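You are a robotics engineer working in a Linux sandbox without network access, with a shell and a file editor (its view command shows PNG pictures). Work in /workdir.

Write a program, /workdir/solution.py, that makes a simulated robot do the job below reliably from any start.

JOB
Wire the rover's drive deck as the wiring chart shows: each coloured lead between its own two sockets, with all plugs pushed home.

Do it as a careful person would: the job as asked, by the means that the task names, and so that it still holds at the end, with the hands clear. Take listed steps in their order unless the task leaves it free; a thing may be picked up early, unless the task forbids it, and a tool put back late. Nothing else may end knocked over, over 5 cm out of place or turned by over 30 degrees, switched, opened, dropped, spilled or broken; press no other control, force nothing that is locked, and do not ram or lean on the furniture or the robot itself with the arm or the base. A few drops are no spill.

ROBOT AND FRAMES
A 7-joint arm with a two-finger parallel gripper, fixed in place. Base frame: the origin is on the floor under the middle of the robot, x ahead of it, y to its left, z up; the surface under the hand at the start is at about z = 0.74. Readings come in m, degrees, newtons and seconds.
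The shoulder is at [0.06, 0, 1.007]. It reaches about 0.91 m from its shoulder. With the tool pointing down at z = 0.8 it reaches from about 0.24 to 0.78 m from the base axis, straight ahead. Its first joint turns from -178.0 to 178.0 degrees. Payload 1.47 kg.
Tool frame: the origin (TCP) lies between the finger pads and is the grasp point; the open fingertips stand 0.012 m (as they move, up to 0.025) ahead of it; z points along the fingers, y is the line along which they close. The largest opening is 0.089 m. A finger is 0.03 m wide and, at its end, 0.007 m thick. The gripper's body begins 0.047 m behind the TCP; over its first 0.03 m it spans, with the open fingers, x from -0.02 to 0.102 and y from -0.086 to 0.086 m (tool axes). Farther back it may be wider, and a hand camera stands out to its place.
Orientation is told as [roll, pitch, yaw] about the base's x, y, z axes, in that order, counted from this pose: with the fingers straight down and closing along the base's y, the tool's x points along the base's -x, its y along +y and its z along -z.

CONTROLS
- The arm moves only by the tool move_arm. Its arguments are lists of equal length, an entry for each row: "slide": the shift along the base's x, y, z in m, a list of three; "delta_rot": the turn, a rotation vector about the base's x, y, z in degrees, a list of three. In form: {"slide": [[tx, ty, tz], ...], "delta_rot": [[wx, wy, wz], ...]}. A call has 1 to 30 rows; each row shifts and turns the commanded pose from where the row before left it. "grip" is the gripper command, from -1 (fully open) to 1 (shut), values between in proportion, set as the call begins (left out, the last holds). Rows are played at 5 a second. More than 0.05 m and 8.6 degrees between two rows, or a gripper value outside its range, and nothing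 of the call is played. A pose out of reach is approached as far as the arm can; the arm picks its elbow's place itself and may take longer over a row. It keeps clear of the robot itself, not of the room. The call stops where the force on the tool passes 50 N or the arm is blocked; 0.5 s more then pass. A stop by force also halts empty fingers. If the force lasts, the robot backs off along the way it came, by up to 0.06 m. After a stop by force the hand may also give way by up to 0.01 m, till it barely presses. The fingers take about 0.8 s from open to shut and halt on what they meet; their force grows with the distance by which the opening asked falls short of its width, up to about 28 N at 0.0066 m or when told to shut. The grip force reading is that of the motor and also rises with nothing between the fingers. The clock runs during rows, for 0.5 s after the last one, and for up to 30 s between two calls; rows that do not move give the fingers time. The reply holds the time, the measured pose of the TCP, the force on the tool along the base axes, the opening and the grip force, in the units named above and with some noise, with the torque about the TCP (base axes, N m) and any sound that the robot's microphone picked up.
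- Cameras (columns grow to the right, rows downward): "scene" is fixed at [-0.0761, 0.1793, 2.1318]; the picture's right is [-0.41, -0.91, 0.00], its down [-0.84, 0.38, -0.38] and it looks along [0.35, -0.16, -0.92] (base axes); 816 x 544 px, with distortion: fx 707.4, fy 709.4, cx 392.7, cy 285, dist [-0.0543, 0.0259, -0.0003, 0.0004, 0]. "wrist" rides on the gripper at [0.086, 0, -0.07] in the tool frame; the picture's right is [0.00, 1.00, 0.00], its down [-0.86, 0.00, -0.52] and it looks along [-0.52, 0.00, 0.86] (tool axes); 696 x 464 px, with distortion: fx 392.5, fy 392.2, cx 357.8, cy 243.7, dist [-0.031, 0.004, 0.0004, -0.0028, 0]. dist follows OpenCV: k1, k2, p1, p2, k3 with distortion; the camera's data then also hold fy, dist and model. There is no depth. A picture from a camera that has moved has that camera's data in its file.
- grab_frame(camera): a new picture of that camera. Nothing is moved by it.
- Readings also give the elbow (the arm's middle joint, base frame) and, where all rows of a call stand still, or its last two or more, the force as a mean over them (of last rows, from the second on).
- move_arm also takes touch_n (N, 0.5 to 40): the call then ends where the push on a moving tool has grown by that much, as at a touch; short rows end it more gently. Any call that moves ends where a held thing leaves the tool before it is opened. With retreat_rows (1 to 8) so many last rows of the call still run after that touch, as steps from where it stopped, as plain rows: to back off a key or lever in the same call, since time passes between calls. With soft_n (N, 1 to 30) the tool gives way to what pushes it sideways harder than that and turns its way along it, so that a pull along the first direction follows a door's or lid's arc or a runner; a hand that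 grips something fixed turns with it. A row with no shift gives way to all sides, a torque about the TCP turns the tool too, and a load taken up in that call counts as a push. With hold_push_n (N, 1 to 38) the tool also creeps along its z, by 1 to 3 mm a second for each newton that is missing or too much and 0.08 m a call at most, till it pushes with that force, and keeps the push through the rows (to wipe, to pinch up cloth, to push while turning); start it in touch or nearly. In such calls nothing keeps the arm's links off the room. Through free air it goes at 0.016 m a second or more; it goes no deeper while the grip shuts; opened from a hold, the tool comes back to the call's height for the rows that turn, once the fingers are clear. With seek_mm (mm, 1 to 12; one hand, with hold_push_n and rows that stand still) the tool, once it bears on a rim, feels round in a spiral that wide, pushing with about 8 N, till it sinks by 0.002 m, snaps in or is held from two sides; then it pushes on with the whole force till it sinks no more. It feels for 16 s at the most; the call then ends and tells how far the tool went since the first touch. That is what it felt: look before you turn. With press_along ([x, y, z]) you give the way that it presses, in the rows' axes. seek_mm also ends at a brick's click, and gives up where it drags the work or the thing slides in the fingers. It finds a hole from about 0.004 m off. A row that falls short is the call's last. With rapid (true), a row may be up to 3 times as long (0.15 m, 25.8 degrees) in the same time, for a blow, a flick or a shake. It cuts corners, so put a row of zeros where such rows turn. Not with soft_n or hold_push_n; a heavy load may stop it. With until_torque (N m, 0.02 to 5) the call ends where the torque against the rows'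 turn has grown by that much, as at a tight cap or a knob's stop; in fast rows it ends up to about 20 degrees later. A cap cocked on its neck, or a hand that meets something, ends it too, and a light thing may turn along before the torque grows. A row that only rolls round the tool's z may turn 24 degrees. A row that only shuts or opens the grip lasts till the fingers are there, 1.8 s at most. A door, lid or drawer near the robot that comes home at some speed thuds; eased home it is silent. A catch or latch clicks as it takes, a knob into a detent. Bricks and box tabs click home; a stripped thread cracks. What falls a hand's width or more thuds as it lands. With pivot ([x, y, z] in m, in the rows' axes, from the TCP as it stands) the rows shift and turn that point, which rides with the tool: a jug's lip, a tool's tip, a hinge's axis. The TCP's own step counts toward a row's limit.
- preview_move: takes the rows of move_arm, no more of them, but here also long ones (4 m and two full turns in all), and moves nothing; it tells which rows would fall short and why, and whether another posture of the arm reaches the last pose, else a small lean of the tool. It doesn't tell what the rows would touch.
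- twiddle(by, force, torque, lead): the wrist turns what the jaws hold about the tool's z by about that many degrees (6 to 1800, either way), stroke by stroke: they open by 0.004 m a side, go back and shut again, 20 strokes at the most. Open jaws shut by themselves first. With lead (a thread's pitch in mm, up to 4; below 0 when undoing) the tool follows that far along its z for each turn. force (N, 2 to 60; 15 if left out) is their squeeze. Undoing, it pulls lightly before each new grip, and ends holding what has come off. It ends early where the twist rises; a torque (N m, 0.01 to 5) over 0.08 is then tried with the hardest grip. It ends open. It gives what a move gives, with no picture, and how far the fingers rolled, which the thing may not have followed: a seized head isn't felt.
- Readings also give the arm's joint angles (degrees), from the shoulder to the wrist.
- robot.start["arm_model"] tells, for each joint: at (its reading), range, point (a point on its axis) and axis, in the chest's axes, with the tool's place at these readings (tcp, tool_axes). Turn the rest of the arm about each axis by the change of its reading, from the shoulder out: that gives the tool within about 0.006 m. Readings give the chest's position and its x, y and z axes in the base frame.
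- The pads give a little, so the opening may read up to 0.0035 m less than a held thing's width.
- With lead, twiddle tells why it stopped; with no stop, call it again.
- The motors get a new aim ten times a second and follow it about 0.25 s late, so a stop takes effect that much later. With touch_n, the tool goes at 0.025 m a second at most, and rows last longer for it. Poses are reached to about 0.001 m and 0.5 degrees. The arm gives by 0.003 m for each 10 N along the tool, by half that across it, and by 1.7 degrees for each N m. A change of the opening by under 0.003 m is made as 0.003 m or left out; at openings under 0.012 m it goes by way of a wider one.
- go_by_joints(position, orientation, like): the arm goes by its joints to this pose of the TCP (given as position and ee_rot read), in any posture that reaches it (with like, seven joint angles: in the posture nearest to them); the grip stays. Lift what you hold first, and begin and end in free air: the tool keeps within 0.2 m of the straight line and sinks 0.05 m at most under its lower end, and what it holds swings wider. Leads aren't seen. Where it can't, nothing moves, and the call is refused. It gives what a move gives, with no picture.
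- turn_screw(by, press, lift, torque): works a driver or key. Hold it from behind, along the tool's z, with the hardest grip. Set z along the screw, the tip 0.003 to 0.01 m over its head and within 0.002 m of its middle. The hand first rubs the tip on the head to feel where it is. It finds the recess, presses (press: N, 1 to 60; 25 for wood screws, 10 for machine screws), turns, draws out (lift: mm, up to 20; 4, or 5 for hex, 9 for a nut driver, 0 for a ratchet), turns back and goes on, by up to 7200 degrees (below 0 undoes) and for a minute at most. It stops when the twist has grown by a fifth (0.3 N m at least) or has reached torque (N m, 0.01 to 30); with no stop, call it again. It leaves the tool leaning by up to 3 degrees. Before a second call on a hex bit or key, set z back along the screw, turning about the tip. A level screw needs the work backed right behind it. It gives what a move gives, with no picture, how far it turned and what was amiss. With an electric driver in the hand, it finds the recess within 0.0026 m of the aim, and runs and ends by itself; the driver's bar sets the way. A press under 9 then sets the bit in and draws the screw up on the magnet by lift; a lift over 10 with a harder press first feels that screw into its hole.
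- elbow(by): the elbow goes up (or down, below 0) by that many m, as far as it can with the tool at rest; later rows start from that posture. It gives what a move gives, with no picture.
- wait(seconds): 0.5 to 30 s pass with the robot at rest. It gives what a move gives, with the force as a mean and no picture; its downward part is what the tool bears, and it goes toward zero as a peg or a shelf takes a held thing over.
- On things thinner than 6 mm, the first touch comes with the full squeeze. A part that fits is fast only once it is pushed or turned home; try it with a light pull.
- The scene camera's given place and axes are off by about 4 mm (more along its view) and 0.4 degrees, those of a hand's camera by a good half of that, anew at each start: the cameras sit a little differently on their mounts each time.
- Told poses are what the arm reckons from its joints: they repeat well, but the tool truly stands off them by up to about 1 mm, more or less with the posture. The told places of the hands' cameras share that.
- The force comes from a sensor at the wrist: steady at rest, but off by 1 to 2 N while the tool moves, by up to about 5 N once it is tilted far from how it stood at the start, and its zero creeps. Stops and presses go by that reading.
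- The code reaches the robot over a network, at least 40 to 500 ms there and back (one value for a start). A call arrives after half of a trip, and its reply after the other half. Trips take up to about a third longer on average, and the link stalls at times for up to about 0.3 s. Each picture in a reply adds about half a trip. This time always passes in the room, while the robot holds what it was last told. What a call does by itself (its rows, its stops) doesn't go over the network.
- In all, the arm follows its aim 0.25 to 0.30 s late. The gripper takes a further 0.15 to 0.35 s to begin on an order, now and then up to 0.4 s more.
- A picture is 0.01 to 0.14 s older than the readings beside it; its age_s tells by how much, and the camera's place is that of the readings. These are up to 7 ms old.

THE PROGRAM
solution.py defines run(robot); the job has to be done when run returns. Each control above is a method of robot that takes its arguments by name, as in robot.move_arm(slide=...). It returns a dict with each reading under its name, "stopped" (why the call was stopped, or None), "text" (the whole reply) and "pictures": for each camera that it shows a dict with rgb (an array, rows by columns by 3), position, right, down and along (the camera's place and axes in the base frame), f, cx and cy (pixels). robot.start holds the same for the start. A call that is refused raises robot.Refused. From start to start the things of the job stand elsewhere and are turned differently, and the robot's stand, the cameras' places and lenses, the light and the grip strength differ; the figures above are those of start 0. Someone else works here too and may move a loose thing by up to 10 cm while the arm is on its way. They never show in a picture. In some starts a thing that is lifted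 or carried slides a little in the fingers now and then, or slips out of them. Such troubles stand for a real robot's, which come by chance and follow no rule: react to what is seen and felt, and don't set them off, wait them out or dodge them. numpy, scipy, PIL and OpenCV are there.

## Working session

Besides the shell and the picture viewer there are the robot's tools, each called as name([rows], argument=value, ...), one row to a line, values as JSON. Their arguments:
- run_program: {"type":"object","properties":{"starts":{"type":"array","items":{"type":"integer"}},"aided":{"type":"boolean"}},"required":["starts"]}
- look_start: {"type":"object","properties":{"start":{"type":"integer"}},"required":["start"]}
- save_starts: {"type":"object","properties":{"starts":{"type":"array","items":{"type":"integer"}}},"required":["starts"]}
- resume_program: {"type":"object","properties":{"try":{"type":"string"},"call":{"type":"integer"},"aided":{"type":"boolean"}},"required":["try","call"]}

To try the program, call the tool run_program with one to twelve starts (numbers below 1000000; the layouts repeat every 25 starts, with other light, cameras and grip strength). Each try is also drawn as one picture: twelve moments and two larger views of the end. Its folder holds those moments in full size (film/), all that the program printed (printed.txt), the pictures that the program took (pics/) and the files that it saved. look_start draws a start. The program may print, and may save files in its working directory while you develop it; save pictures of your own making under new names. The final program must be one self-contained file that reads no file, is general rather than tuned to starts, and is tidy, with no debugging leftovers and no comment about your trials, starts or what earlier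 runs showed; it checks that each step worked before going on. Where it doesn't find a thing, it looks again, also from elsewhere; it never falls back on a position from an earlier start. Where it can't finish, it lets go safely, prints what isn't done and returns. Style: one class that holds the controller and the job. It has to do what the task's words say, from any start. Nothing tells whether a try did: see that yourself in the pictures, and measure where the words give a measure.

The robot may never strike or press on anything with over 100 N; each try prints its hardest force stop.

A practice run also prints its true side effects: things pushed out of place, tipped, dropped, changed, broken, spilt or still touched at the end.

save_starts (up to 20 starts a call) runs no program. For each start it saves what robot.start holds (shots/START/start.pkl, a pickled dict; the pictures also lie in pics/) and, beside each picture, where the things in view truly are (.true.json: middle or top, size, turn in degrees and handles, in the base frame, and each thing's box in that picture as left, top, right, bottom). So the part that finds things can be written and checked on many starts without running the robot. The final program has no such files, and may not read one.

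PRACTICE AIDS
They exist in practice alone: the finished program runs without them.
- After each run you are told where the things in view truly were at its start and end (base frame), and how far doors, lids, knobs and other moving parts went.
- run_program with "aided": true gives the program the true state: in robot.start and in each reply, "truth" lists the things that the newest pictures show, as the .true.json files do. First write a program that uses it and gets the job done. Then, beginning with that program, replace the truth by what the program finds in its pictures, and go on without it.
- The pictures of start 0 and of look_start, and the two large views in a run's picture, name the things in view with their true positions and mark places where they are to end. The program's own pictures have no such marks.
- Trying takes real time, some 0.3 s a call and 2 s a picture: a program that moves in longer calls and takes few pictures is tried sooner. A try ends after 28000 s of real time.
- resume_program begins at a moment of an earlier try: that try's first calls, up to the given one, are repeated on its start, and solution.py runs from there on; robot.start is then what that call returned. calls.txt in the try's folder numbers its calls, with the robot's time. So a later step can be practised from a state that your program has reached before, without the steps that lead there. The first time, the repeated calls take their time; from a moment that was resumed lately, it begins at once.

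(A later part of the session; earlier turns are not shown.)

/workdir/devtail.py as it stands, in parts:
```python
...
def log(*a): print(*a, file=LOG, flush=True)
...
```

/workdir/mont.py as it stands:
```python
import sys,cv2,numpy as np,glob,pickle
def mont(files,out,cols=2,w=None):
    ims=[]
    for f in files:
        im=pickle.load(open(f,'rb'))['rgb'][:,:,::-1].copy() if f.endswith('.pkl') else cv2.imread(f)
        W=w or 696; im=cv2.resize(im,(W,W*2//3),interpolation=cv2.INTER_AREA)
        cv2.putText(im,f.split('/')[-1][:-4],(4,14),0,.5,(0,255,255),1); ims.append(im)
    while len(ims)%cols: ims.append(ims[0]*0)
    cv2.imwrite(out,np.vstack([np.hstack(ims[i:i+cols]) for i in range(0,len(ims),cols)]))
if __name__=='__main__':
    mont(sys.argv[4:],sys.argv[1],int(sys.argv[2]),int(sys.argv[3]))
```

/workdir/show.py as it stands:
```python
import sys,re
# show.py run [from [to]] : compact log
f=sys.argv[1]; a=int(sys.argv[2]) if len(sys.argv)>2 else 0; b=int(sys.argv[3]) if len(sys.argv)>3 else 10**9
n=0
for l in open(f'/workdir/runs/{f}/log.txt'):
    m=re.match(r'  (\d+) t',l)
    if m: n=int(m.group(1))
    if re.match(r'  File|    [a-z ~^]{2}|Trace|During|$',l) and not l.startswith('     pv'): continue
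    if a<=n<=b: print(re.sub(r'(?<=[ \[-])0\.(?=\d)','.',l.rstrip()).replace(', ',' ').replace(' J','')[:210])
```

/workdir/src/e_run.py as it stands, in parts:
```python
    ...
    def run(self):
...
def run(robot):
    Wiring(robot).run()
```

View /workdir/runs/024_start47/film.png

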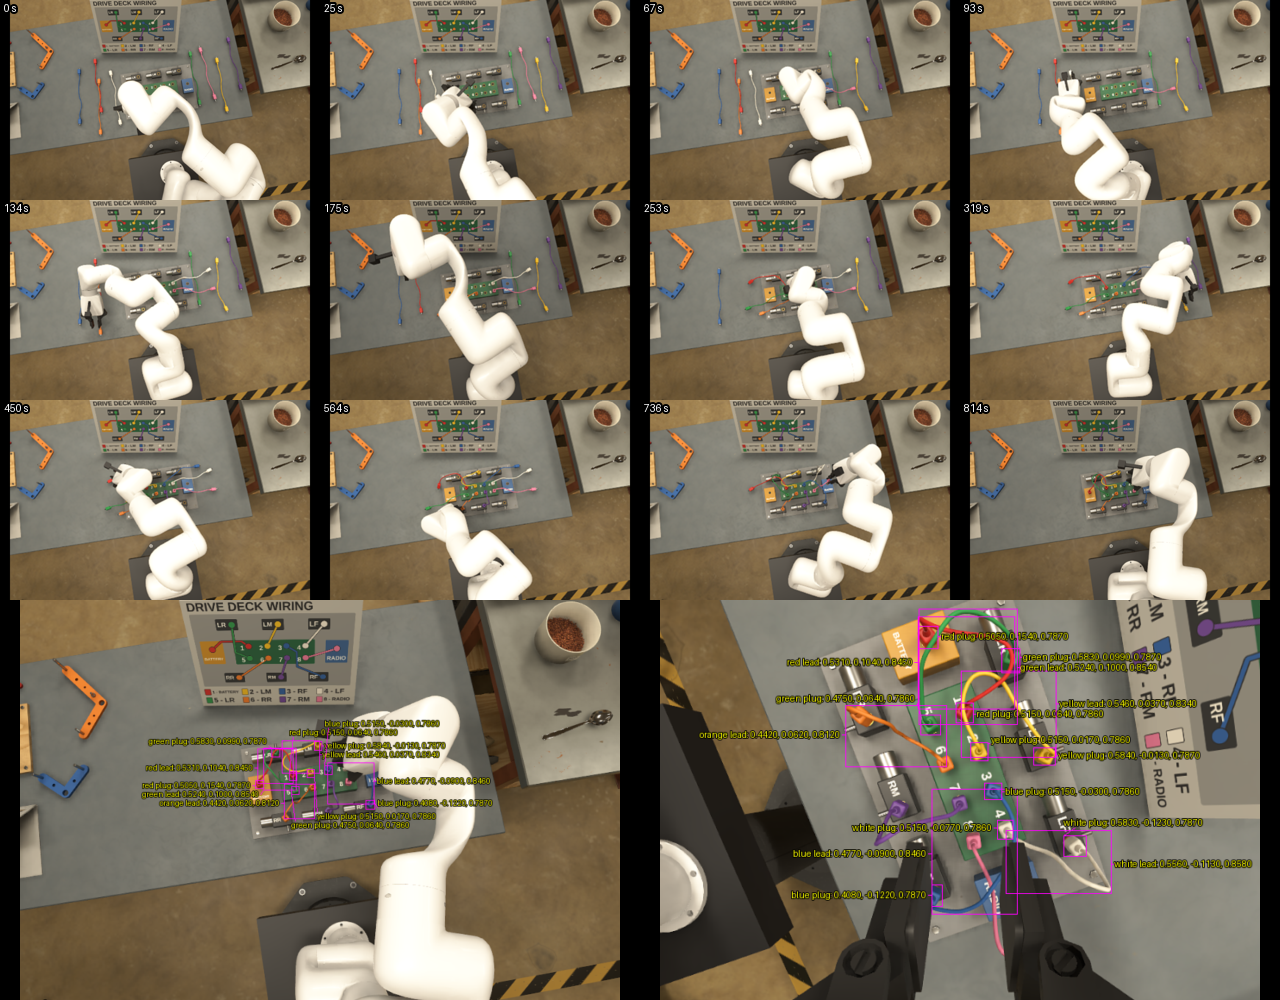

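```bash
cd /workdir && cat > odd.py <<'E'
import subprocess,sys,re
out=subprocess.run(['python3','sumup.py']+sys.argv[1:],capture_output=True,text=True).stdout.split('\n')
for h,l in zip(out[::2],out[1::2]):
    steps=l.split(' | '); odd=[]
    for i,s in enumerate(steps):
        c=int(s.split()[1][1:]); nxt=int(steps[i+1].split()[1][1:]) if i+1<len(steps) else c
        if re.search(r'!!|STOP|touch|put_back|unplug|feel|stir|pop|thud|Error|short',s) or nxt-c>40: odd.append(s+f' [{nxt-c}]')
    print(h,len(steps),'steps:',' | '.join(odd))
E
python3 odd.py 024
```

```text
== 024_start26 t 885 17 steps: ora c98 short(c116) !!bring_first:hand did not get where it was going(c117,p24) [19] | pur c214 >7 sw14 rock_home stir snap [43]
== 024_start27 t 924 16 steps: 
== 024_start28 t 859 16 steps: 
== 024_start29 t 837 16 steps: pur c241 >RM snap [50]
== 024_start30 t 863 17 steps: ora c285 touch(c298) touch(c312) >RR snap [52] | gre c361 touch(c372) !!take:fingers did not close on the plug(c375,p66) [14]
== 024_start34 t 838 16 steps: 
== 024_start35 t 808 16 steps: 
== 024_start36 t 765 16 steps: pur c237 >RM snap [50]
== 024_start42 t 797 16 steps: ora c161 >6 feel_tip snap [38]
== 024_start45 t 762 16 steps: 
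== 024_start47 t 814 16 steps: yel c261 >LM snap [50]
== 024_start49 t 746 16 steps: ora c308 touch(c321) >RR snap [38]
```

```bash
cd /workdir && python3 show.py 024_start26 108 127 | cut -c1-260; echo; python3 show.py 024_start29 241 275 | cut -c1-220
```

```text
  110 t198 mo3 grip=0.4151 [.4769 .1387 .7958] [14.2 56.0] F [.1 .1 .1] M [-.02 .02 -.01] .026 .1
  111 t200 mo3 touc=8 [.4866 .1407 .7668] [14.6 56.0] F [.7 .4 1.5] M [.02 -.02 -.03] .026 .0
  112 t202 mo1 grip=1.0000 [.4864 .1407 .7669] [14.7 56.1] F [-.2 .3 1.0] M [.01 .05 .0] .016 27.6
  113 t203 mo2  [.4859 .1403 .8068] [14.6 55.8] F [.2 .1 -.1] M [-.01 .03 .0] .016 27.8
bring_first [6] call 113
 lay_ways -> [108.1 104.1 112.1 96.1]
  115 t212 mo30  [.3560 -.0226 .9253] [-71.9 41.0] F [.5 .1 .1] M [.0 .06 -.06] .016 27.5 [-84 -7 116 138 139 -57 -49]
  116 t214 mo13  [.3744 -.0736 .8752] [-65.5 5.3] F [.1 .0 .1] M [.0 .03 -.01] .016 28.0 [-174 -6 164 126 176 -46 -121] out of reach approached as far as the arm can: row 8 (row 8: joint 1 5 at its end (1 is at
  117 t217 mo8 soft=3 [.3742 -.0737 .8750] [-65.5 5.3] F [.3 .0 .2] M [-.01 .05 -.01] .016 27.8
bring_first !! the hand did not get where it was going
wire_end !! the hand did not get where it was going
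wire_end [orange] call 117
bring_first [6] call 117
 lay_ways -> [92.1 88.1 96.1 128.1]
  119 t224 mo30  [.3723 -.0736 .8756] [-104.3 5.7] F [.6 -.2 .0] M [.01 .1 -.02] .016 28.2 [-24 8 18 125 169 -49 -75]
  120 t226 mo6  [.3676 -.0976 .8595] [-120.1 -29.9] F [.4 .0 .1] M [-.03 .06 .02] .016 28.3
plug_in [6] call 120
   pic 25 believed [-5.7  0.  26. ] a34 off-vertical 4
set_in [[.3765 -.0839 .7723] -120.1 -29.9] call 121
  122 t228 mo2  [.3685 -.0983 .8325] [-120.0 -30.2] F [.0 -.1 .1] M [-.01 .01 .0] .016 28.3
  123 t230 mo2 touc=6 [.3684 -.0982 .8179] [-120.0 -29.9] F [.1 -.2 .5] M [-.03 .03 .0] .016 27.9
  124 t234 mo3 hold=28 seek=6 soft=1 [.3665 -.0997 .8024] [-119.1 -34.2] F [-.3 .3 1.1] M [-.03 .03 .03] .016 27.3  the tool went since the first touch: [-.0016 -.0015 -.0093] heard: snap stopped in row 3: it s
 set_in -> True
  125 t236 mo4 hold=2 soft=1 [.3665 -.0997 .8024] [-119.0 -34.2] F [-.3 .3 3.2] M [-.01 .02 .02] .016 27.7
  126 t237 mo1 grip=0.4151 [.3663 -.0995 .8022] [-119.0 -34.3] F [-.7 .7 3.1] M [-.01 .03 .01] .026 .0
  127 t239 mo3  [.3665 -.0993 .8366] [-119.0 -34.2] F [.2 .1 .1] M [-.03 .02 .01] .026 .0

  241 t428 mo6  [.3715 -.1643 1.0125] [90.8 -15.2] F [-.1 .3 -1.3] M [-.09 .0 .01] .0261 .1
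wire_end [purple] call 241
take [purple] call 241
  242 t432 go0  [.4340 -.4200 1.1693] [-90.2 18.0] F [.3 .3 -.9] M [-.07 .05 -.02] .0261 .2 [-36 9 -8 77 -12 81 47]
   pic 43
 find_plugs -> [[[.3102 -.3853 .7474 258.0 -.0072 -.0021]] shot]
  245 t436 mo11 grip=0.4151 [.1961 -.3455 .9072] [-101.8 42.1] F [-.5 1.5 -1.8] M [-.33 .0 .08] .0261 .1
   pic 44
   refit True [.3118 -.3853 .7530 248.2 31.8 3.7] .5s
  248 t439 mo5 grip=0.4151 [.3100 -.3908 .8472] [-112.0 28.2] F [-.2 1.4 -1.4] M [-.27 .03 .05] .0261 .0
   pic 45
   refit True [.3119 -.3854 .7529 248.5 31.9 3.4] .6s
  252 t442 mo1 grip=1.0000 [.3098 -.3908 .8474] [-112.1 28.2] F [-.5 1.1 -1.4] M [-.23 -.01 .06] .0 22.9
  253 t444 mo5  [.2894 -.4201 .7933] [-111.3 8.0] F [-.4 .6 -.7] M [-.1 -.03 .01] .0 22.5
  254 t446 mo2 touc=4 [.2900 -.4193 .7680] [-111.3 8.0] F [-.5 .3 -.8] M [-.06 -.05 .01] .0 23.3
  255 t449 mo3 touc=8 [.3345 -.4365 .7674] [-111.8 8.0] F [-.4 .5 -.9] M [-.08 -.05 .01] .0 22.3
  256 t450 mo3  [.3343 -.4370 .8284] [-111.8 8.0] F [-.3 .5 -.8] M [-.08 -.01 .0] .0 22.2
  258 t453 mo8 grip=0.4151 [.4261 -.4229 .9175] [-111.4 27.9] F [-.5 1.6 -1.1] M [-.28 -.03 .07] .0261 .1
   pic 46
   refit True [.3119 -.3849 .7522 248.4 29.2 .4159] .4s
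  261 t456 mo5 grip=0.4151 [.3117 -.3858 .8470] [-111.6 30.8] F [-.5 1.6 -1.5] M [-.29 .0 .07] .0261 .2
   pic 47
   refit True [.3125 -.3848 .7535 246.1 32.9 -.4520] .5s
  265 t459 mo1 grip=1.0000 [.3117 -.3860 .8471] [-111.7 30.8] F [-.6 1.5 -1.6] M [-.29 -.01 .08] .0 23.1
  266 t461 mo5  [.2880 -.4186 .7933] [-113.7 8.0] F [-.2 .1 -.5] M [-.02 .0 -.01] .0 23.4
  267 t463 mo2 touc=4 [.2897 -.4180 .7678] [-114.1 8.0] F [.0 .5 -.8] M [-.09 .02 .01] .0 21.8
  268 t466 mo3 touc=8 [.3335 -.4371 .7676] [-114.1 8.0] F [-.2 .5 -.5] M [-.09 -.01 .01] .0 22.8
  269 t467 mo3  [.3334 -.4372 .8274] [-114.0 8.0] F [-.2 .1 -.5] M [-.02 -.01 .0] .0 22.7
  271 t470 mo8 grip=0.4151 [.4245 -.4284 .9187] [-113.6 27.1] F [-.3 1.6 -1.2] M [-.28 .0 .06] .0261 .0
   pic 48
   refit True [.3125 -.3846 .7536 245.9 33.0 -.8372] .5s
  274 t473 mo5 grip=0.4151 [.3086 -.3919 .8480] [-114.2 27.2] F [-.4 1.1 -1.5] M [-.24 .01 .06] .0261 .1
   pic 49
   refit True [.3125 -.3845 .7534 246.0 32.9 -.2730] .4s
```

```bash
cd /workdir && python3 show.py 024_start30 285 322 | cut -c1-220; echo ....; python3 show.py 024_start30 361 392 | cut -c1-220
```

```text
  285 t522 mo4  [.6442 -.0766 1.0136] [-46.3 10.1] F [.7 .2 .4] M [-.03 .12 -.02] .026 .2
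wire_end [orange] call 285
take [orange] call 285
  286 t525 go0  [.5346 .2686 1.1694] [89.9 17.9] F [.3 .0 .3] M [-.05 .04 -.01] .026 .0 [6 10 20 75 13 87 -65]
   pic 50
 find_plugs -> [[[.5027 .2292 .7479 71.0 -.0009 .0033]] shot]
  289 t528 mo9 grip=0.4151 [.3850 .2554 .9094] [71.0 34.1] F [-.8 .3 1.1] M [-.15 -.05 -.06] .026 .0
   pic 51
   refit True [.5027 .2298 .7547 70.4 26.1 2.6] .4s
  292 t531 mo4 grip=0.4151 [.5011 .2265 .8491] [70.7 34.0] F [-.7 .5 .6] M [-.14 -.07 -.07] .026 .0
   pic 52
   refit True [.5039 .2290 .7522 70.5 25.5 2.6] .6s
  296 t534 mo1 grip=1.0000 [.5012 .2264 .8492] [70.7 34.0] F [-.5 .3 .7] M [-.12 -.03 -.04] .0 22.2
  297 t536 mo6  [.5254 .2641 .7933] [70.6 7.8] F [.5 .1 .5] M [-.03 .08 .0] .0 22.4
  298 t538 mo2 touc=4 [.5248 .2643 .7795] [70.6 7.9] F [.7 -.2 1.1] M [.01 .1 .01] .0 22.5  stopped in row 1: the force on the tool changed by as much as was asked; the commanded pose now lies on the row's line
   peek caught
   pic 53
  300 t541 mo3 touc=8 [.4796 .2805 .7793] [70.5 8.0] F [.4 -.5 .5] M [.06 .07 .01] .0 22.4
  301 t543 mo3  [.4787 .2803 .8399] [70.1 8.2] F [.6 -.1 .6] M [-.01 .09 .0] .0 22.6
  303 t546 mo9 grip=0.4151 [.3886 .2607 .9165] [70.6 34.4] F [-.2 .5 1.0] M [-.18 .01 -.04] .026 .2
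   pic 54
   refit True [.5039 .2290 .7520 70.4 25.1 2.7] .5s
  306 t548 mo5 grip=0.4151 [.5028 .2235 .8461] [70.4 34.9] F [-.4 .3 1.2] M [-.15 -.03 -.04] .026 .0
   pic 55
   refit True [.5037 .2290 .7523 70.0 26.1 2.3] .4s
  310 t551 mo1 grip=1.0000 [.5025 .2238 .8461] [70.4 34.8] F [-.6 .4 1.4] M [-.17 -.05 -.06] .0 22.6
  311 t553 mo6  [.5243 .2638 .7939] [69.9 7.9] F [.7 -.2 .8] M [-.01 .09 .0] .0 22.7
  312 t555 mo2 touc=4 [.5258 .2639 .7793] [69.9 8.0] F [.2 -.5 1.2] M [-.03 .04 .0] .0 22.7  stopped in row 1: the force on the tool changed by as much as was asked; the commanded pose now lies on the row's lin
   peek caught
   pic 56
  314 t558 mo3 touc=8 [.4800 .2807 .7789] [70.0 8.0] F [.5 -.5 .5] M [.05 .08 .01] .0 22.6
  315 t560 mo3  [.4801 .2804 .8389] [70.0 8.2] F [.4 -.2 .9] M [.0 .06 .0] .0 22.8
  317 t563 mo9 grip=0.4151 [.3877 .2624 .9170] [70.0 34.0] F [-.6 .6 .9] M [-.17 -.05 -.07] .026 .0
   pic 57
   refit True [.5038 .2292 .7526 70.0 26.0 2.2] .4s
  320 t566 mo5 grip=0.4151 [.5029 .2251 .8469] [70.0 33.9] F [-.8 .8 1.0] M [-.19 -.07 -.09] .026 .0
   pic 58
   refit True [.5038 .2294 .7527 70.0 25.9 1.7] .4s
....
  361 t642 mo4  [.3406 -.1804 1.0126] [-138.9 9.7] F [1.3 -.4 .3] M [.06 .18 -.04] .026 .0
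wire_end [green] call 361
take [green] call 361
  362 t646 go0  [.5340 .2683 1.1692] [89.8 18.2] F [.3 .4 .5] M [-.09 .02 .01] .026 .1 [3 10 22 75 13 87 -65]
   pic 64
 find_plugs -> [[[.4720 .2631 .7479 122.3 -.0114 .0034]] shot]
  365 t650 mo11 grip=0.4151 [.5838 .3121 .9073] [122.4 41.7] F [.6 .2 1.2] M [-.14 .01 .08] .026 .1
   pic 65
   refit True [.4722 .2630 .7479 121.4 .0436 .0060] .4s err [-.3 -1.8 -2.1] yaw 88 true dip 7
  368 t653 mo5 grip=0.4151 [.4922 .2299 .8339] [121.2 56.2] F [.9 .7 1.8] M [-.27 -.03 .15] .026 .0
   pic 66
   refit True [.4728 .2633 .7479 122.4 .3132 .0126] .7s err [ .4 -1.5 -2.1] yaw 89 true dip 7
  371 t656 mo3 grip=0.4151 [.4875 .2404 .7951] [122.5 55.6] F [.2 .5 2.0] M [-.27 -.1 .05] .026 .0
  372 t658 mo3 touc=8 [.4836 .2480 .7710] [122.1 54.6] F [.8 .9 1.8] M [-.29 -.05 .13] .026 .0  stopped in row 3: the force on the tool changed by as much as was asked; the commanded pose now lies on the row's 
  373 t661 mo10 hold=6 grip=-1.0000 [.4840 .2481 .7702] [122.0 54.4] F [.0 .2 6.7] M [-.71 -.27 .0] .0888 .0
  374 t663 mo3  [.4928 .2304 .8325] [122.5 56.2] F [.5 .7 1.4] M [-.23 -.04 .09] .0888 .2
  375 t665 mo1 grip=0.4151 [.4929 .2304 .8324] [122.5 56.3] F [.5 .6 1.6] M [-.25 -.05 .09] .026 .1
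take !! the fingers did not close on the plug
wire_end !! the fingers did not close on the plug
wire_end [green] call 375
take [green] call 375
disentangle [] call 375
  376 t671 mo5 touc=4 [.4548 .2898 .9323] [122.5 56.3] F [.7 .7 1.9] M [-.27 -.07 .12] .026 .0
  377 t673 mo6  [.4554 .2897 1.0123] [122.4 30.1] F [.6 .2 1.0] M [-.11 .05 .04] .026 .0
  378 t674 go0  [.5349 .2684 1.1688] [89.8 18.2] F [.3 -.3 .8] M [-.01 .04 .02] .026 .1 [5 10 20 75 13 88 -65]
   pic 67
 find_plugs -> [[[.4716 .2638 .7479 122.3 -.0096 .0037]] shot]
  381 t678 mo9 grip=0.4151 [.5799 .3161 .9094] [122.5 39.8] F [.6 .0 1.0] M [-.1 .03 .06] .026 .1
   pic 68
   refit True [.4723 .2634 .7484 124.0 8.1 4.7] .4s err [-.2 -1.4 -1.5] yaw -89 true dip 7
  384 t681 mo5 grip=0.4151 [.4736 .2610 .8413] [123.9 31.8] F [.7 -.2 1.3] M [-.07 .03 .03] .026 .0
   pic 69
   refit True [.4728 .2631 .7479 121.9 .2445 .0070] .7s err [ .3 -1.8 -2.1] yaw 89 true dip 7
  387 t684 mo4 grip=0.4151 [.4806 .2513 .7989] [121.8 40.0] F [.7 -.1 .7] M [-.08 .05 .05] .026 .1
  388 t686 mo3 touc=8 [.4795 .2515 .7698] [121.8 39.6] F [.4 .6 1.3] M [-.18 -.03 .07] .026 .1
  389 t687 mo1 grip=1.0000 [.4795 .2514 .7699] [121.8 39.6] F [.4 .3 1.3] M [-.14 -.02 .07] .0163 27.9
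  390 t689 mo2  [.4805 .2518 .8095] [122.2 39.7] F [.5 .4 .9] M [-.15 .01 .05] .0161 27.8
bring_second [LR 5] call 390
  392 t693 mo16  [.5842 .1051 .8590] [70.3 -30.8] F [1.5 .1 .5] M [.05 .16 -.12] .0161 27.9 [12 35 12 88 -29 82 -37]
plug_in [LR] call 392
   pic 70 believed [-2.9  0.  26.2] a50 off-vertical 19 | true [-1.6  .4 24.2] off-vertical 13 at [.58 .092 .839]
set_in [[.5829 .0965 .7729] 70.3 -30.8] call 393
```

```bash
cd /workdir && R=runs/024_start29; S=runs/024_start30; python3 mont.py v/a.png 3 560 $R/q044.png $R/q045.png $R/q047.png $R/q049.png $S/q052.png $S/q053.png $S/q055.png $S/q058.png $S/q066.png
```

```text
(no output)
```

View /workdir/v/a.png

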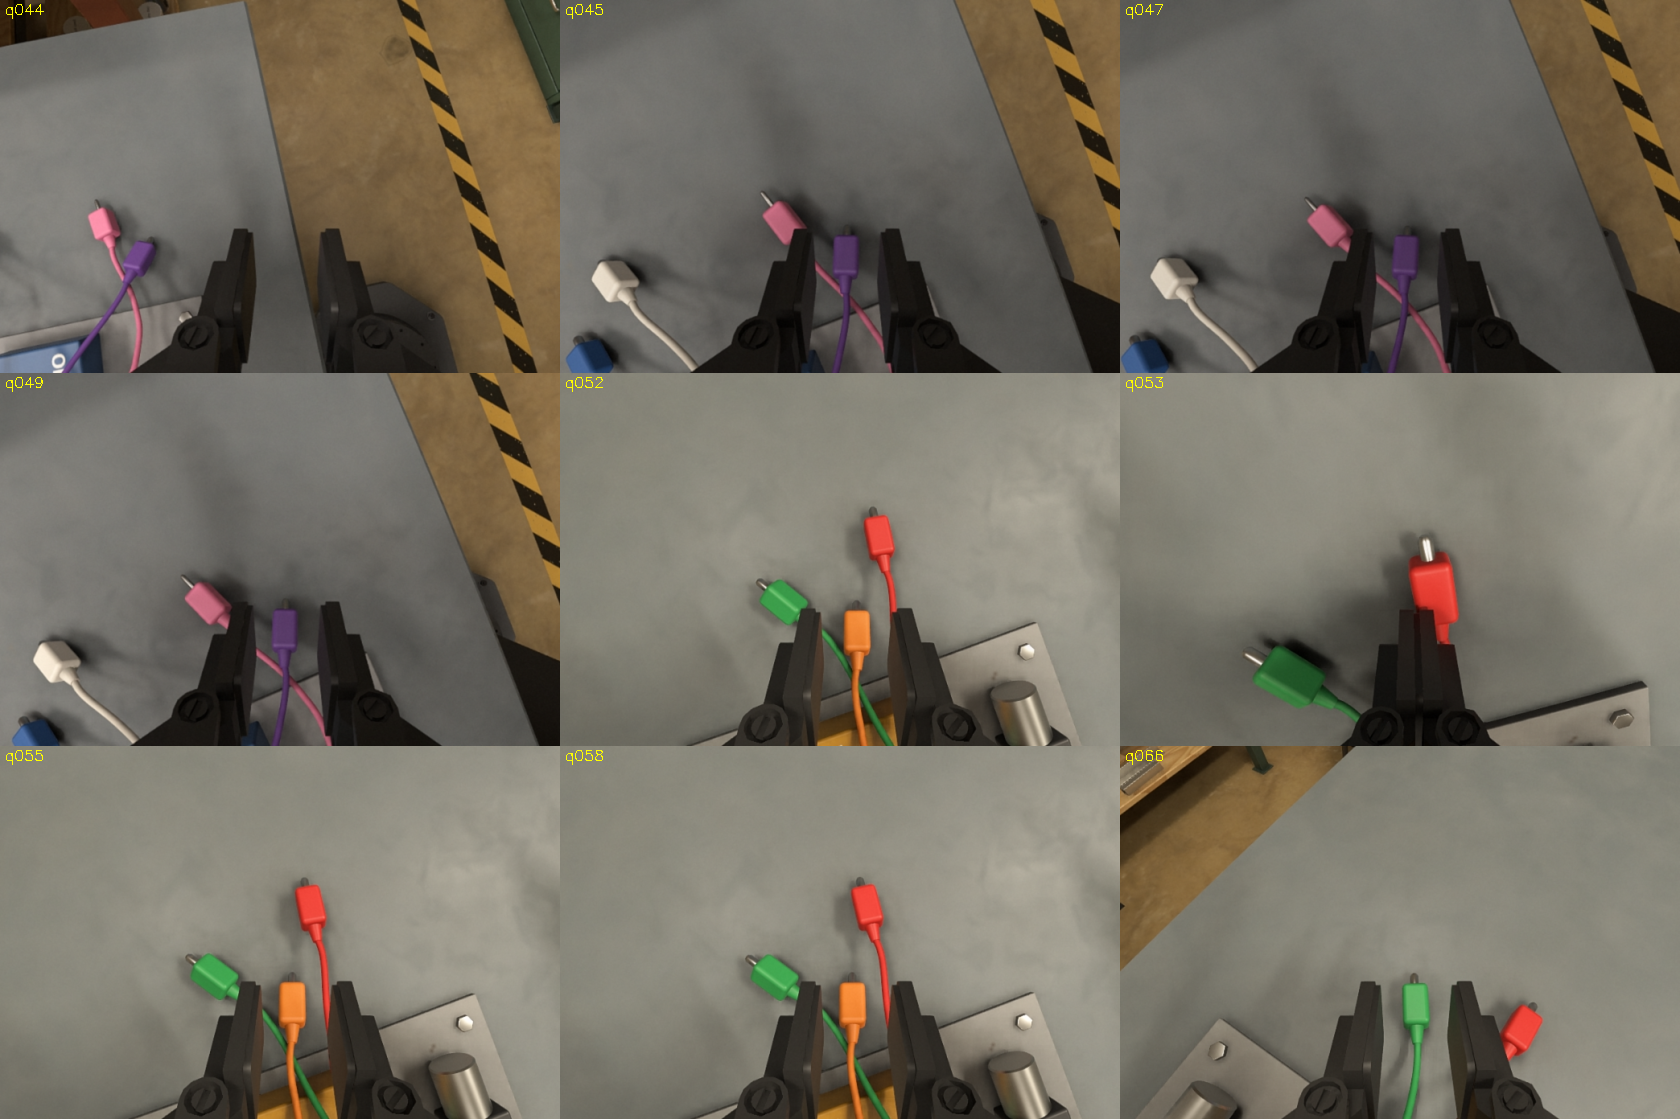

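```bash
cd /workdir && python3 show.py 024_start36 237 275 | grep -E "pic|touc|refit" | cut -c1-150; echo; python3 show.py 024_start47 261 300 | grep -E "pic|touc|refit" | cut -c1-150; echo; python3 show.py 024_start49 246 275 | grep -E "pic|touc|refit" | cut -c1-150; echo;  python3 show.py 024_start49 308 335 | grep -E "pic|touc|refit" | cut -c1-150; grep -c "grip=1.0000.*\] .0 2" runs/024_*/log.txt
```

```text
   pic 42
   pic 43
   refit True [.3086 -.2806 .7523 236.8 15.8 -4.8] .4s
   pic 44
   refit True [.3076 -.2806 .7500 235.6 18.4 .0887] .5s
  250 t423 mo2 touc=4 [.2774 -.3089 .7677] [-124.2 8.1] F [-.3 -.3 .0] M [.04 -.04 .0] .0 22.1
  251 t426 mo3 touc=8 [.3179 -.3359 .7676] [-124.8 7.5] F [-.4 -.2 -.2] M [.02 -.06 .0] .0 22.8
   pic 45
   refit True [.3080 -.2803 .7487 235.8 12.6 1.0955] .5s
   pic 46
   refit True [.3088 -.2807 .7506 232.6 19.0 .9535] .6s
  263 t438 mo2 touc=4 [.2782 -.3073 .7681] [-127.0 7.9] F [-.2 -.1 -.2] M [.03 -.03 -.01] .0 22.4
  264 t441 mo3 touc=8 [.3166 -.3365 .7682] [-127.5 7.8] F [-.3 -.1 -.1] M [.02 -.04 .0] .0 22.3
   pic 47
   refit True [.3088 -.2807 .7511 232.6 18.9 1.2878] .5s
   pic 48
   refit True [.3087 -.2806 .7508 232.3 20.2 .5502] .5s
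  274 t452 mo3 touc=8 [.3163 -.2710 .7749] [-127.8 39.6] F [-.4 -.4 1.1] M [.13 -.11 .01] .0259 .1

   pic 46
   pic 47
   refit True [.5942 .2143 .7552 55.1 21.1 -11.3] 1.4s err [-2.4 -1.5  2.6] yaw -1 true dip 28
   pic 48
   refit True [.5951 .2142 .7530 53.5 25.5 -5.4] 2.6s err [-1.4 -1.5  .4] yaw -3 true dip 28
  274 t458 mo2 touc=4 [.6121 .2509 .7704] [53.5 8.2] F [-.2 -.2 .1] M [.02 -.03 -.01] .0 22.5
  275 t461 mo3 touc=8 [.6507 .2227 .7701] [53.5 7.8] F [-.2 -.3 .3] M [.03 -.03 -.01] .0 22.9
   pic 49
   refit True [.5956 .2150 .7533 53.9 27.2 -5.2] 2.7s err [-.9 -.7  .8] yaw -2 true dip 27
   pic 50
   refit True [.5952 .2151 .7536 54.5 27.6 -4.6] .4s err [-1.3 -.6  1. ] yaw -2 true dip 27
  287 t475 mo2 touc=4 [.6250 .2429 .7705] [54.7 8.0] F [.0 -.2 .4] M [.01 .01 -.01] .0 22.6
  288 t478 mo3 touc=8 [.5853 .2711 .7699] [54.7 8.0] F [.2 -.2 .2] M [.03 .04 -.01] .0 22.2
   pic 51
   refit True [.5949 .2148 .7535 54.4 24.7 -4.3] .4s err [-1.6 -1.   1. ] yaw -2 true dip 28
   pic 52
   refit True [.5946 .2148 .7546 53.7 25.7 -5.2] .4s err [-2.  -.9  2. ] yaw -2 true dip 28
  298 t488 mo3 touc=8 [.5898 .2078 .7796] [53.8 34.4] F [-.2 -.4 .8] M [.0 .04 -.03] .0259 .2

   pic 44
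   pic 45
   refit True [.3424 -.1769 .7533 235.2 31.2 3.6] .8s
   pic 46
   refit True [.3416 -.1773 .7539 236.0 32.6 3.5] .5s
  259 t418 mo2 touc=4 [.3129 -.2051 .7675] [-123.9 7.8] F [.0 -.1 -.1] M [.02 -.01 .0] .0 22.8
  260 t421 mo3 touc=8 [.3526 -.2324 .7675] [-124.3 8.3] F [.1 .1 -.5] M [-.02 .0 .0] .0 22.4
   pic 47
   refit True [.3422 -.1766 .7515 236.7 29.5 1.7] .6s
   pic 48
   refit True [.3421 -.1765 .7512 236.7 29.1 1.6] .5s
  270 t431 mo3 touc=8 [.3466 -.1702 .7767] [-123.3 31.0] F [-.1 .0 -.5] M [-.02 -.01 .01] .026 .0
   pic 49 believed [-6.   0.  26.7] a30 off-vertical 4

   pic 54
   pic 55
   refit True [.4028 .2771 .7490 83.7 23.1 5.7] 1.8s
   pic 56
   refit True [.4018 .2768 .7514 83.7 24.5 90.4] 2.8s
  321 t517 mo2 touc=4 [.4156 .3159 .7811] [83.7 8.2] F [-.1 -.2 -.1] M [.02 -.04 -.01] .0 22.2  stopped in row 1: the force on the tool changed by as 
   pic 57
  323 t520 mo3 touc=8 [.3659 .3204 .7813] [83.8 8.2] F [-.1 .1 -.2] M [.0 -.04 -.01] .0 22.4
   pic 58
   refit True [.4016 .2772 .7504 85.2 24.7 3.7] 2.4s
   pic 59
   refit True [.4012 .2771 .7514 84.5 25.7 2.3] .4s
  333 t531 mo3 touc=8 [.4003 .2675 .7759] [84.6 34.3] F [.1 -.1 .3] M [.0 .01 .01] .026 .0
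runs/024_start26/log.txt:0
runs/024_start27/log.txt:0
runs/024_start28/log.txt:0
runs/024_start29/log.txt:0
runs/024_start30/log.txt:0
runs/024_start34/log.txt:0
runs/024_start35/log.txt:0
runs/024_start36/log.txt:0
runs/024_start42/log.txt:0
runs/024_start45/log.txt:0
runs/024_start47/log.txt:0
runs/024_start49/log.txt:0
```

```bash
cd /workdir && R=runs/024_start36; S=runs/024_start47; T=runs/024_start49; python3 mont.py v/a.png 4 440 $R/q044.png $R/q046.png $R/q048.png $S/q048.png $S/q050.png $S/q052.png $T/q046.png $T/q048.png $T/q056.png $T/q057.png $T/q059.png runs/024_start29/q049.png
```

```text
(no output)
```

View /workdir/v/a.png

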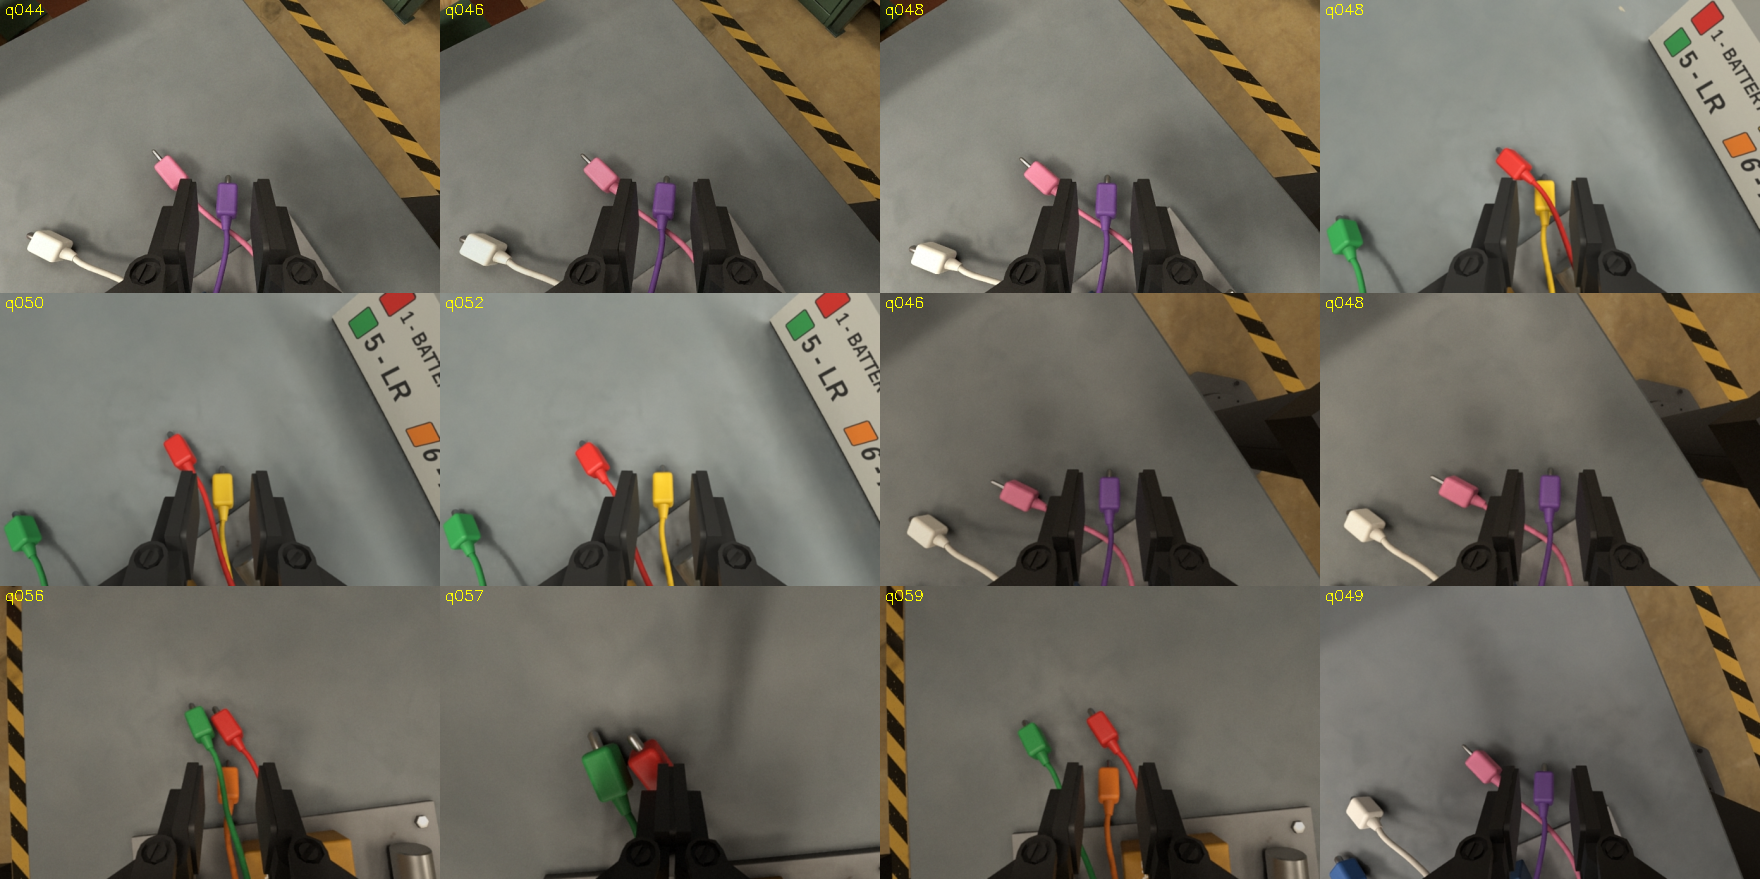

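```bash
cd /workdir && grep -l -E "slipped|left the tool|leaves the tool" runs/0[12]*/log.txt | while read f; do echo "== $f"; grep -n -E "slipped|left the tool|leaves the tool" $f | cut -c1-230 | head -4; done; ls runs | cut -c1-3 | uniq -c | tr '\n' ' '
```

```text
== runs/020_start2/log.txt
849:unplug !! the plug slipped out of the fingers
850:wire_end !! the plug slipped out of the fingers
== runs/021_start2/log.txt
806:  661 t1134 mo6 hold=13 [0.2943 -0.1280 0.8075] [-129.2 -30.0] F [0.1, 1.5, -0.8] M [-0.21, 0.06, -0.04] 0.016 5.2 J  stopped in row 6: the held thing left the tool; the commanded pose is now the measured one
== runs/022_start3/log.txt
443:  372 t641 mo5 hold=13 grip=0.5928 [0.5436 -0.0457 0.8041] [23.8 -31.0] F [0.7, -0.3, 0.0] M [-0.03, 0.01, 0.02] 0.0185 0.4 J  stopped in row 5: the held thing left the tool; the commanded pose is now the measured one
      1 003       1 004       1 005       1 006       1 007       1 008       8 009       4 010       1 011       1 012       4 013       4 014       1 015       1 016       4 017       4 018       1 019       4 020       8 021      12 022       1 023      12 024 
```

```bash
cd /workdir && cat > t_slide.py <<'E'
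import re,glob,sys,numpy as np
for d in sorted(sum((glob.glob(f'runs/{r}*') for r in sys.argv[1:]),[])):
    out=[]
    for l in open(d+'/log.txt'):
        m=re.search(r'pic (\d+) believed \[(.*?)\] a(\d+) off-vertical (\d+) \| true \[(.*?)\] off-vertical (\d+)',l)
        if m:
            b=np.array(m.group(2).split(),float); t=np.array(m.group(5).split(),float)
            if np.abs(t-b).max()>2.8 or abs(int(m.group(4))-int(m.group(6)))>9: out.append(f'p{m.group(1)} d{(t-b).round(1)} v{m.group(4)}/{m.group(6)}')
    print(d[5:],*out,sep=' | ')
E
python3 t_slide.py 022 024; python3 show.py 024_start42 174 197 | cut -c1-240
```

```text
022_start1
022_start14 | p21 d[-3.9  0.2  0.1] v4/2
022_start17 | p54 d[13.7 -0.6  6.7] v4/15 | p55 d[12.1 -0.   5.9] v4/6
022_start2 | p66 d[-1.9 -0.2  3.2] v4/7
022_start20
022_start21 | p60 d[-4.2  0.1  0.6] v4/12
022_start22 | p21 d[-1.   0.3 -2.8] v4/4 | p37 d[-0.1  1.2 -3.3] v4/5 | p49 d[-1.2  1.3 -3.5] v4/1 | p61 d[-1.5  0.8 -3.3] v4/6 | p73 d[-0.7  0.3 -3. ] v4/3
022_start23 | p49 d[ 5.2 -0.5  1.8] v4/8 | p65 d[ 0.5  0.1 -3.7] v4/3
022_start24 | p68 d[-2.9 -0.4  0.7] v4/5
022_start3 | p65 d[-10.2   0.1  -6.2] v10/14 | p66 d[-9.6  0.5 -5.9] v9/14 | p67 d[-10.4  -0.2  -6.4] v4/2 | p68 d[ -7.8   0.1 -13.4] v5/44 | p69 d[ -7.8   0.  -13.6] v9/47 | p73 d[-0.5 -0.3  3. ] v4/2
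022_start5 | p49 d[-1.5  0.4 -2.9] v4/3
022_start6
024_start26
024_start27
024_start28
024_start29 | p72 d[-0.5  0.2 -3. ] v4/4
024_start30
024_start34 | p58 d[-0.2 -0.2 -2.8] v4/5
024_start35 | p21 d[-1.5  0.6 -2.9] v4/4 | p65 d[-3.8  0.1 -0.7] v4/8
024_start36
024_start42 | p63 d[-0.4  0.2 -2.8] v4/6
024_start45 | p65 d[-5.5 -0.2 -1. ] v4/10
024_start47 | p69 d[ 0.6  0.6 -2.8] v14/6 | p77 d[-4.4  0.5  2.6] v4/14
024_start49 | p80 d[ 0.9  0.2 -2.9] v4/5
  174 t302 mo3 touc=8 [.5935 .3930 .7665] [15.1 60.4] F [.9 .1 .2] M [.0 .07 .03] .026 .0
  175 t303 mo1 grip=1.0000 [.5934 .3926 .7660] [15.1 60.0] F [.9 .0 .1] M [.01 .06 .04] .016 28.2
  176 t304 mo2  [.5943 .3927 .8058] [15.6 60.3] F [.6 -.2 .3] M [.02 .08 .06] .016 28.2
bring_first [6] call 176
 lay_ways -> [108.0 104.0 92.0 96.0]
  178 t311 mo30  [.3409 .1675 .9358] [-72.0 44.8] F [1.5 .1 -.3] M [.0 .14 -.15] .016 27.7 [87 -7 -31 134 -37 86 144]
  179 t315 mo15  [.3869 .0603 .8623] [-33.2 -26.2] F [.1 .3 -.3] M [-.05 .01 .01] .016 28.0 [95 -52 -86 134 -32 76 68]
plug_in [6] call 179
   pic 34 believed [-5.6  0.  26.4] a30 off-vertical 4
set_in [[.3738 .0675 .7724] -33.2 -26.2] call 180
  181 t316 mo2  [.3865 .0589 .8351] [-33.2 -26.0] F [-.3 .1 -.1] M [-.02 -.04 -.01] .016 28.3
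  182 t317 mo2 touc=6 [.3862 .0594 .8198] [-33.2 -26.0] F [-.2 -.1 .1] M [.0 -.03 -.01] .016 27.8
  183 t335 mo3 hold=28 seek=6 soft=1 [.3871 .0573 .8128] [-36.1 -25.2] F [8.4 -3.2 6.4] M [-.08 -.22 -.03] .016 28.2  the tool went since the first touch: [.0002 -.0021 -.0023]
  184 t336 mo6 hold=24 [.3873 .0574 .8117] [-35.9 -25.8] F [3.9 -6.1 23.3] M [.03 .14 .02] .016 27.8
feel_tip [.7724] call 184
  185 t338 wa0  [.3873 .0574 .8117] [-35.9 -25.8] F [3.7 -6.2 23.3] M [.05 .11 .01] .016 27.6 [97 -50 -95 137 -35 66 68]
  186 t339 wa0  [.3873 .0574 .8116] [-35.9 -25.8] F [3.8 -6.1 23.0] M [.04 .14 .01] .016 28.1 [97 -50 -95 137 -35 66 68]
  187 t340 wa0  [.3873 .0575 .8116] [-35.9 -25.8] F [3.5 -6.3 24.2] M [.03 .15 .02] .016 28.1 [98 -50 -95 137 -35 66 68]
  188 t341 mo2  [.3802 .0596 .8194] [-35.6 -26.1] F [.3 .0 -.3] M [-.01 .05 .01] .016 27.7
  189 t342 wa0  [.3804 .0596 .8194] [-35.6 -26.1] F [.2 .1 -.4] M [-.02 .05 .01] .016 27.7 [96 -50 -93 138 -34 67 68]
  190 t343 wa0  [.3804 .0596 .8194] [-35.6 -26.1] F [.2 .1 -.2] M [-.02 .05 .01] .016 28.2 [96 -50 -93 138 -34 67 68]
  191 t344 wa0  [.3804 .0596 .8194] [-35.6 -26.1] F [.3 .1 -.2] M [-.02 .05 .01] .016 27.8 [96 -50 -93 138 -34 67 68]
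   peek after feel
   pic 35 believed [-6.8 -2.4 21.3] a27 off-vertical 1
 set_in -> False
set_in [[.3738 .0675 .7724] -33.2 -26.2] call 192
  193 t345 mo2  [.3830 .0583 .8301] [-33.1 -22.7] F [-.3 .0 -.2] M [.0 -.03 -.01] .016 27.7
  194 t347 mo2 touc=6 [.3842 .0585 .8167] [-33.4 -22.7] F [-.4 .4 2.6] M [-.03 .05 .02] .016 28.1
  195 t356 mo3 hold=28 seek=6 soft=1 [.3888 .0570 .8068] [-35.7 -28.0] F [.1 .7 .2] M [-.03 -.01 -.04] .016 28.0  the tool went since the first touch: [.0045 -.0018 -.0097] heard: snap stopped in row 3: it sank
 set_in -> True
  196 t357 mo4 hold=2 soft=1 [.3889 .0570 .8068] [-35.6 -28.0] F [-1.0 .2 2.8] M [-.03 .03 .01] .016 28.4
  197 t359 mo1 grip=0.4151 [.3888 .0570 .8057] [-35.6 -28.0] F [-.2 .0 -.2] M [.0 -.01 -.01] .026 .0
```

```bash
cd /workdir && R=runs/024_start42; python3 mont.py v/a.png 3 600 $R/q033.png $R/q034.png $R/q035.png
```

```text
(no output)
```

View /workdir/v/a.png

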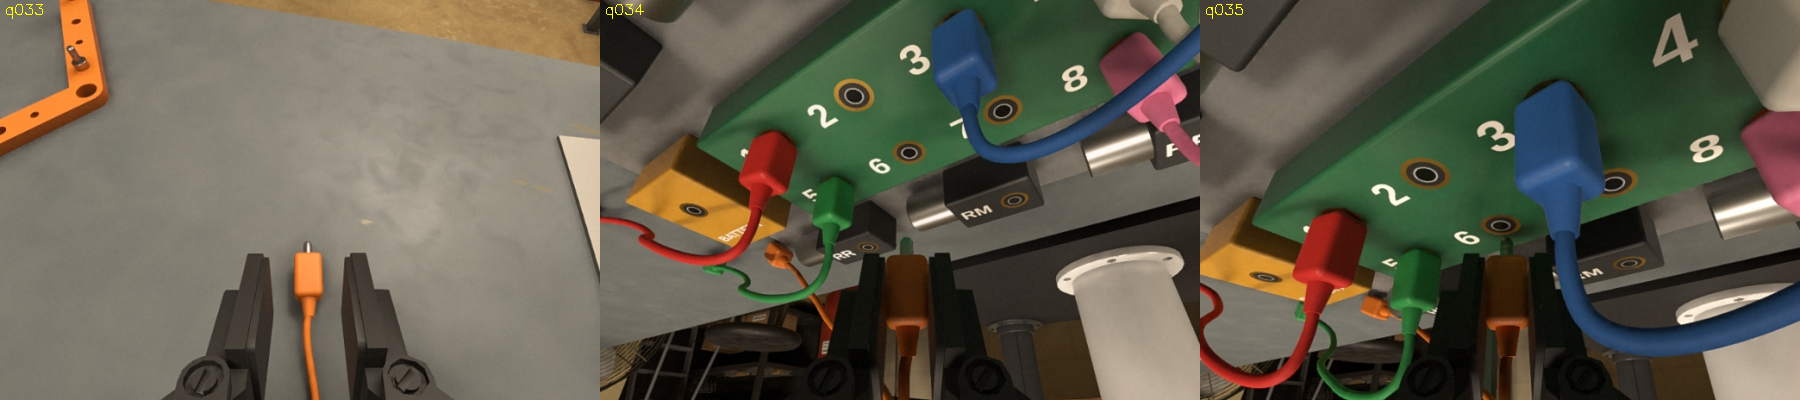

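```bash
cd /workdir && grep -c "refit False" runs/02[124]*/log.txt | grep -v ":0"; cat > t_moved.py <<'E'
import re,glob,sys,numpy as np
for d in sorted(sum((glob.glob(f'runs/{r}*') for r in sys.argv[1:]),[])):
    last=None; out=[]
    for l in open(d+'/log.txt'):
        if l.startswith('take '): last=None; col=l.split()[1]
        m=re.search(r'refit (\w+) \[(\S+) (\S+) (\S+)',l)
        if m:
            p=np.array(m.groups()[1:],float)
            if last is not None and np.linalg.norm(p-last)>.012: out.append(f'{col} {np.round(p-last,3)}')
            last=p
    if out: print(d,out)
E
python3 t_moved.py 021 022 024
python3 - <<'E'
import glob,cv2,numpy as np
ims=[]
for d in sorted(glob.glob('runs/024_*')):
    f=sorted(glob.glob(d+'/q*.png'))[-2]
    im=cv2.imread(f)[30:340,110:600].copy(); cv2.putText(im,d[-7:],(4,14),0,.5,(0,255,255),1); ims.append(im)
cv2.imwrite('v/a.png',np.vstack([np.hstack(ims[i:i+4]) for i in range(0,12,4)]))
E
```

```text
runs/021_start2/log.txt:1
runs/021_start2 ['[purple] [-0.016  0.005 -0.043]']
```

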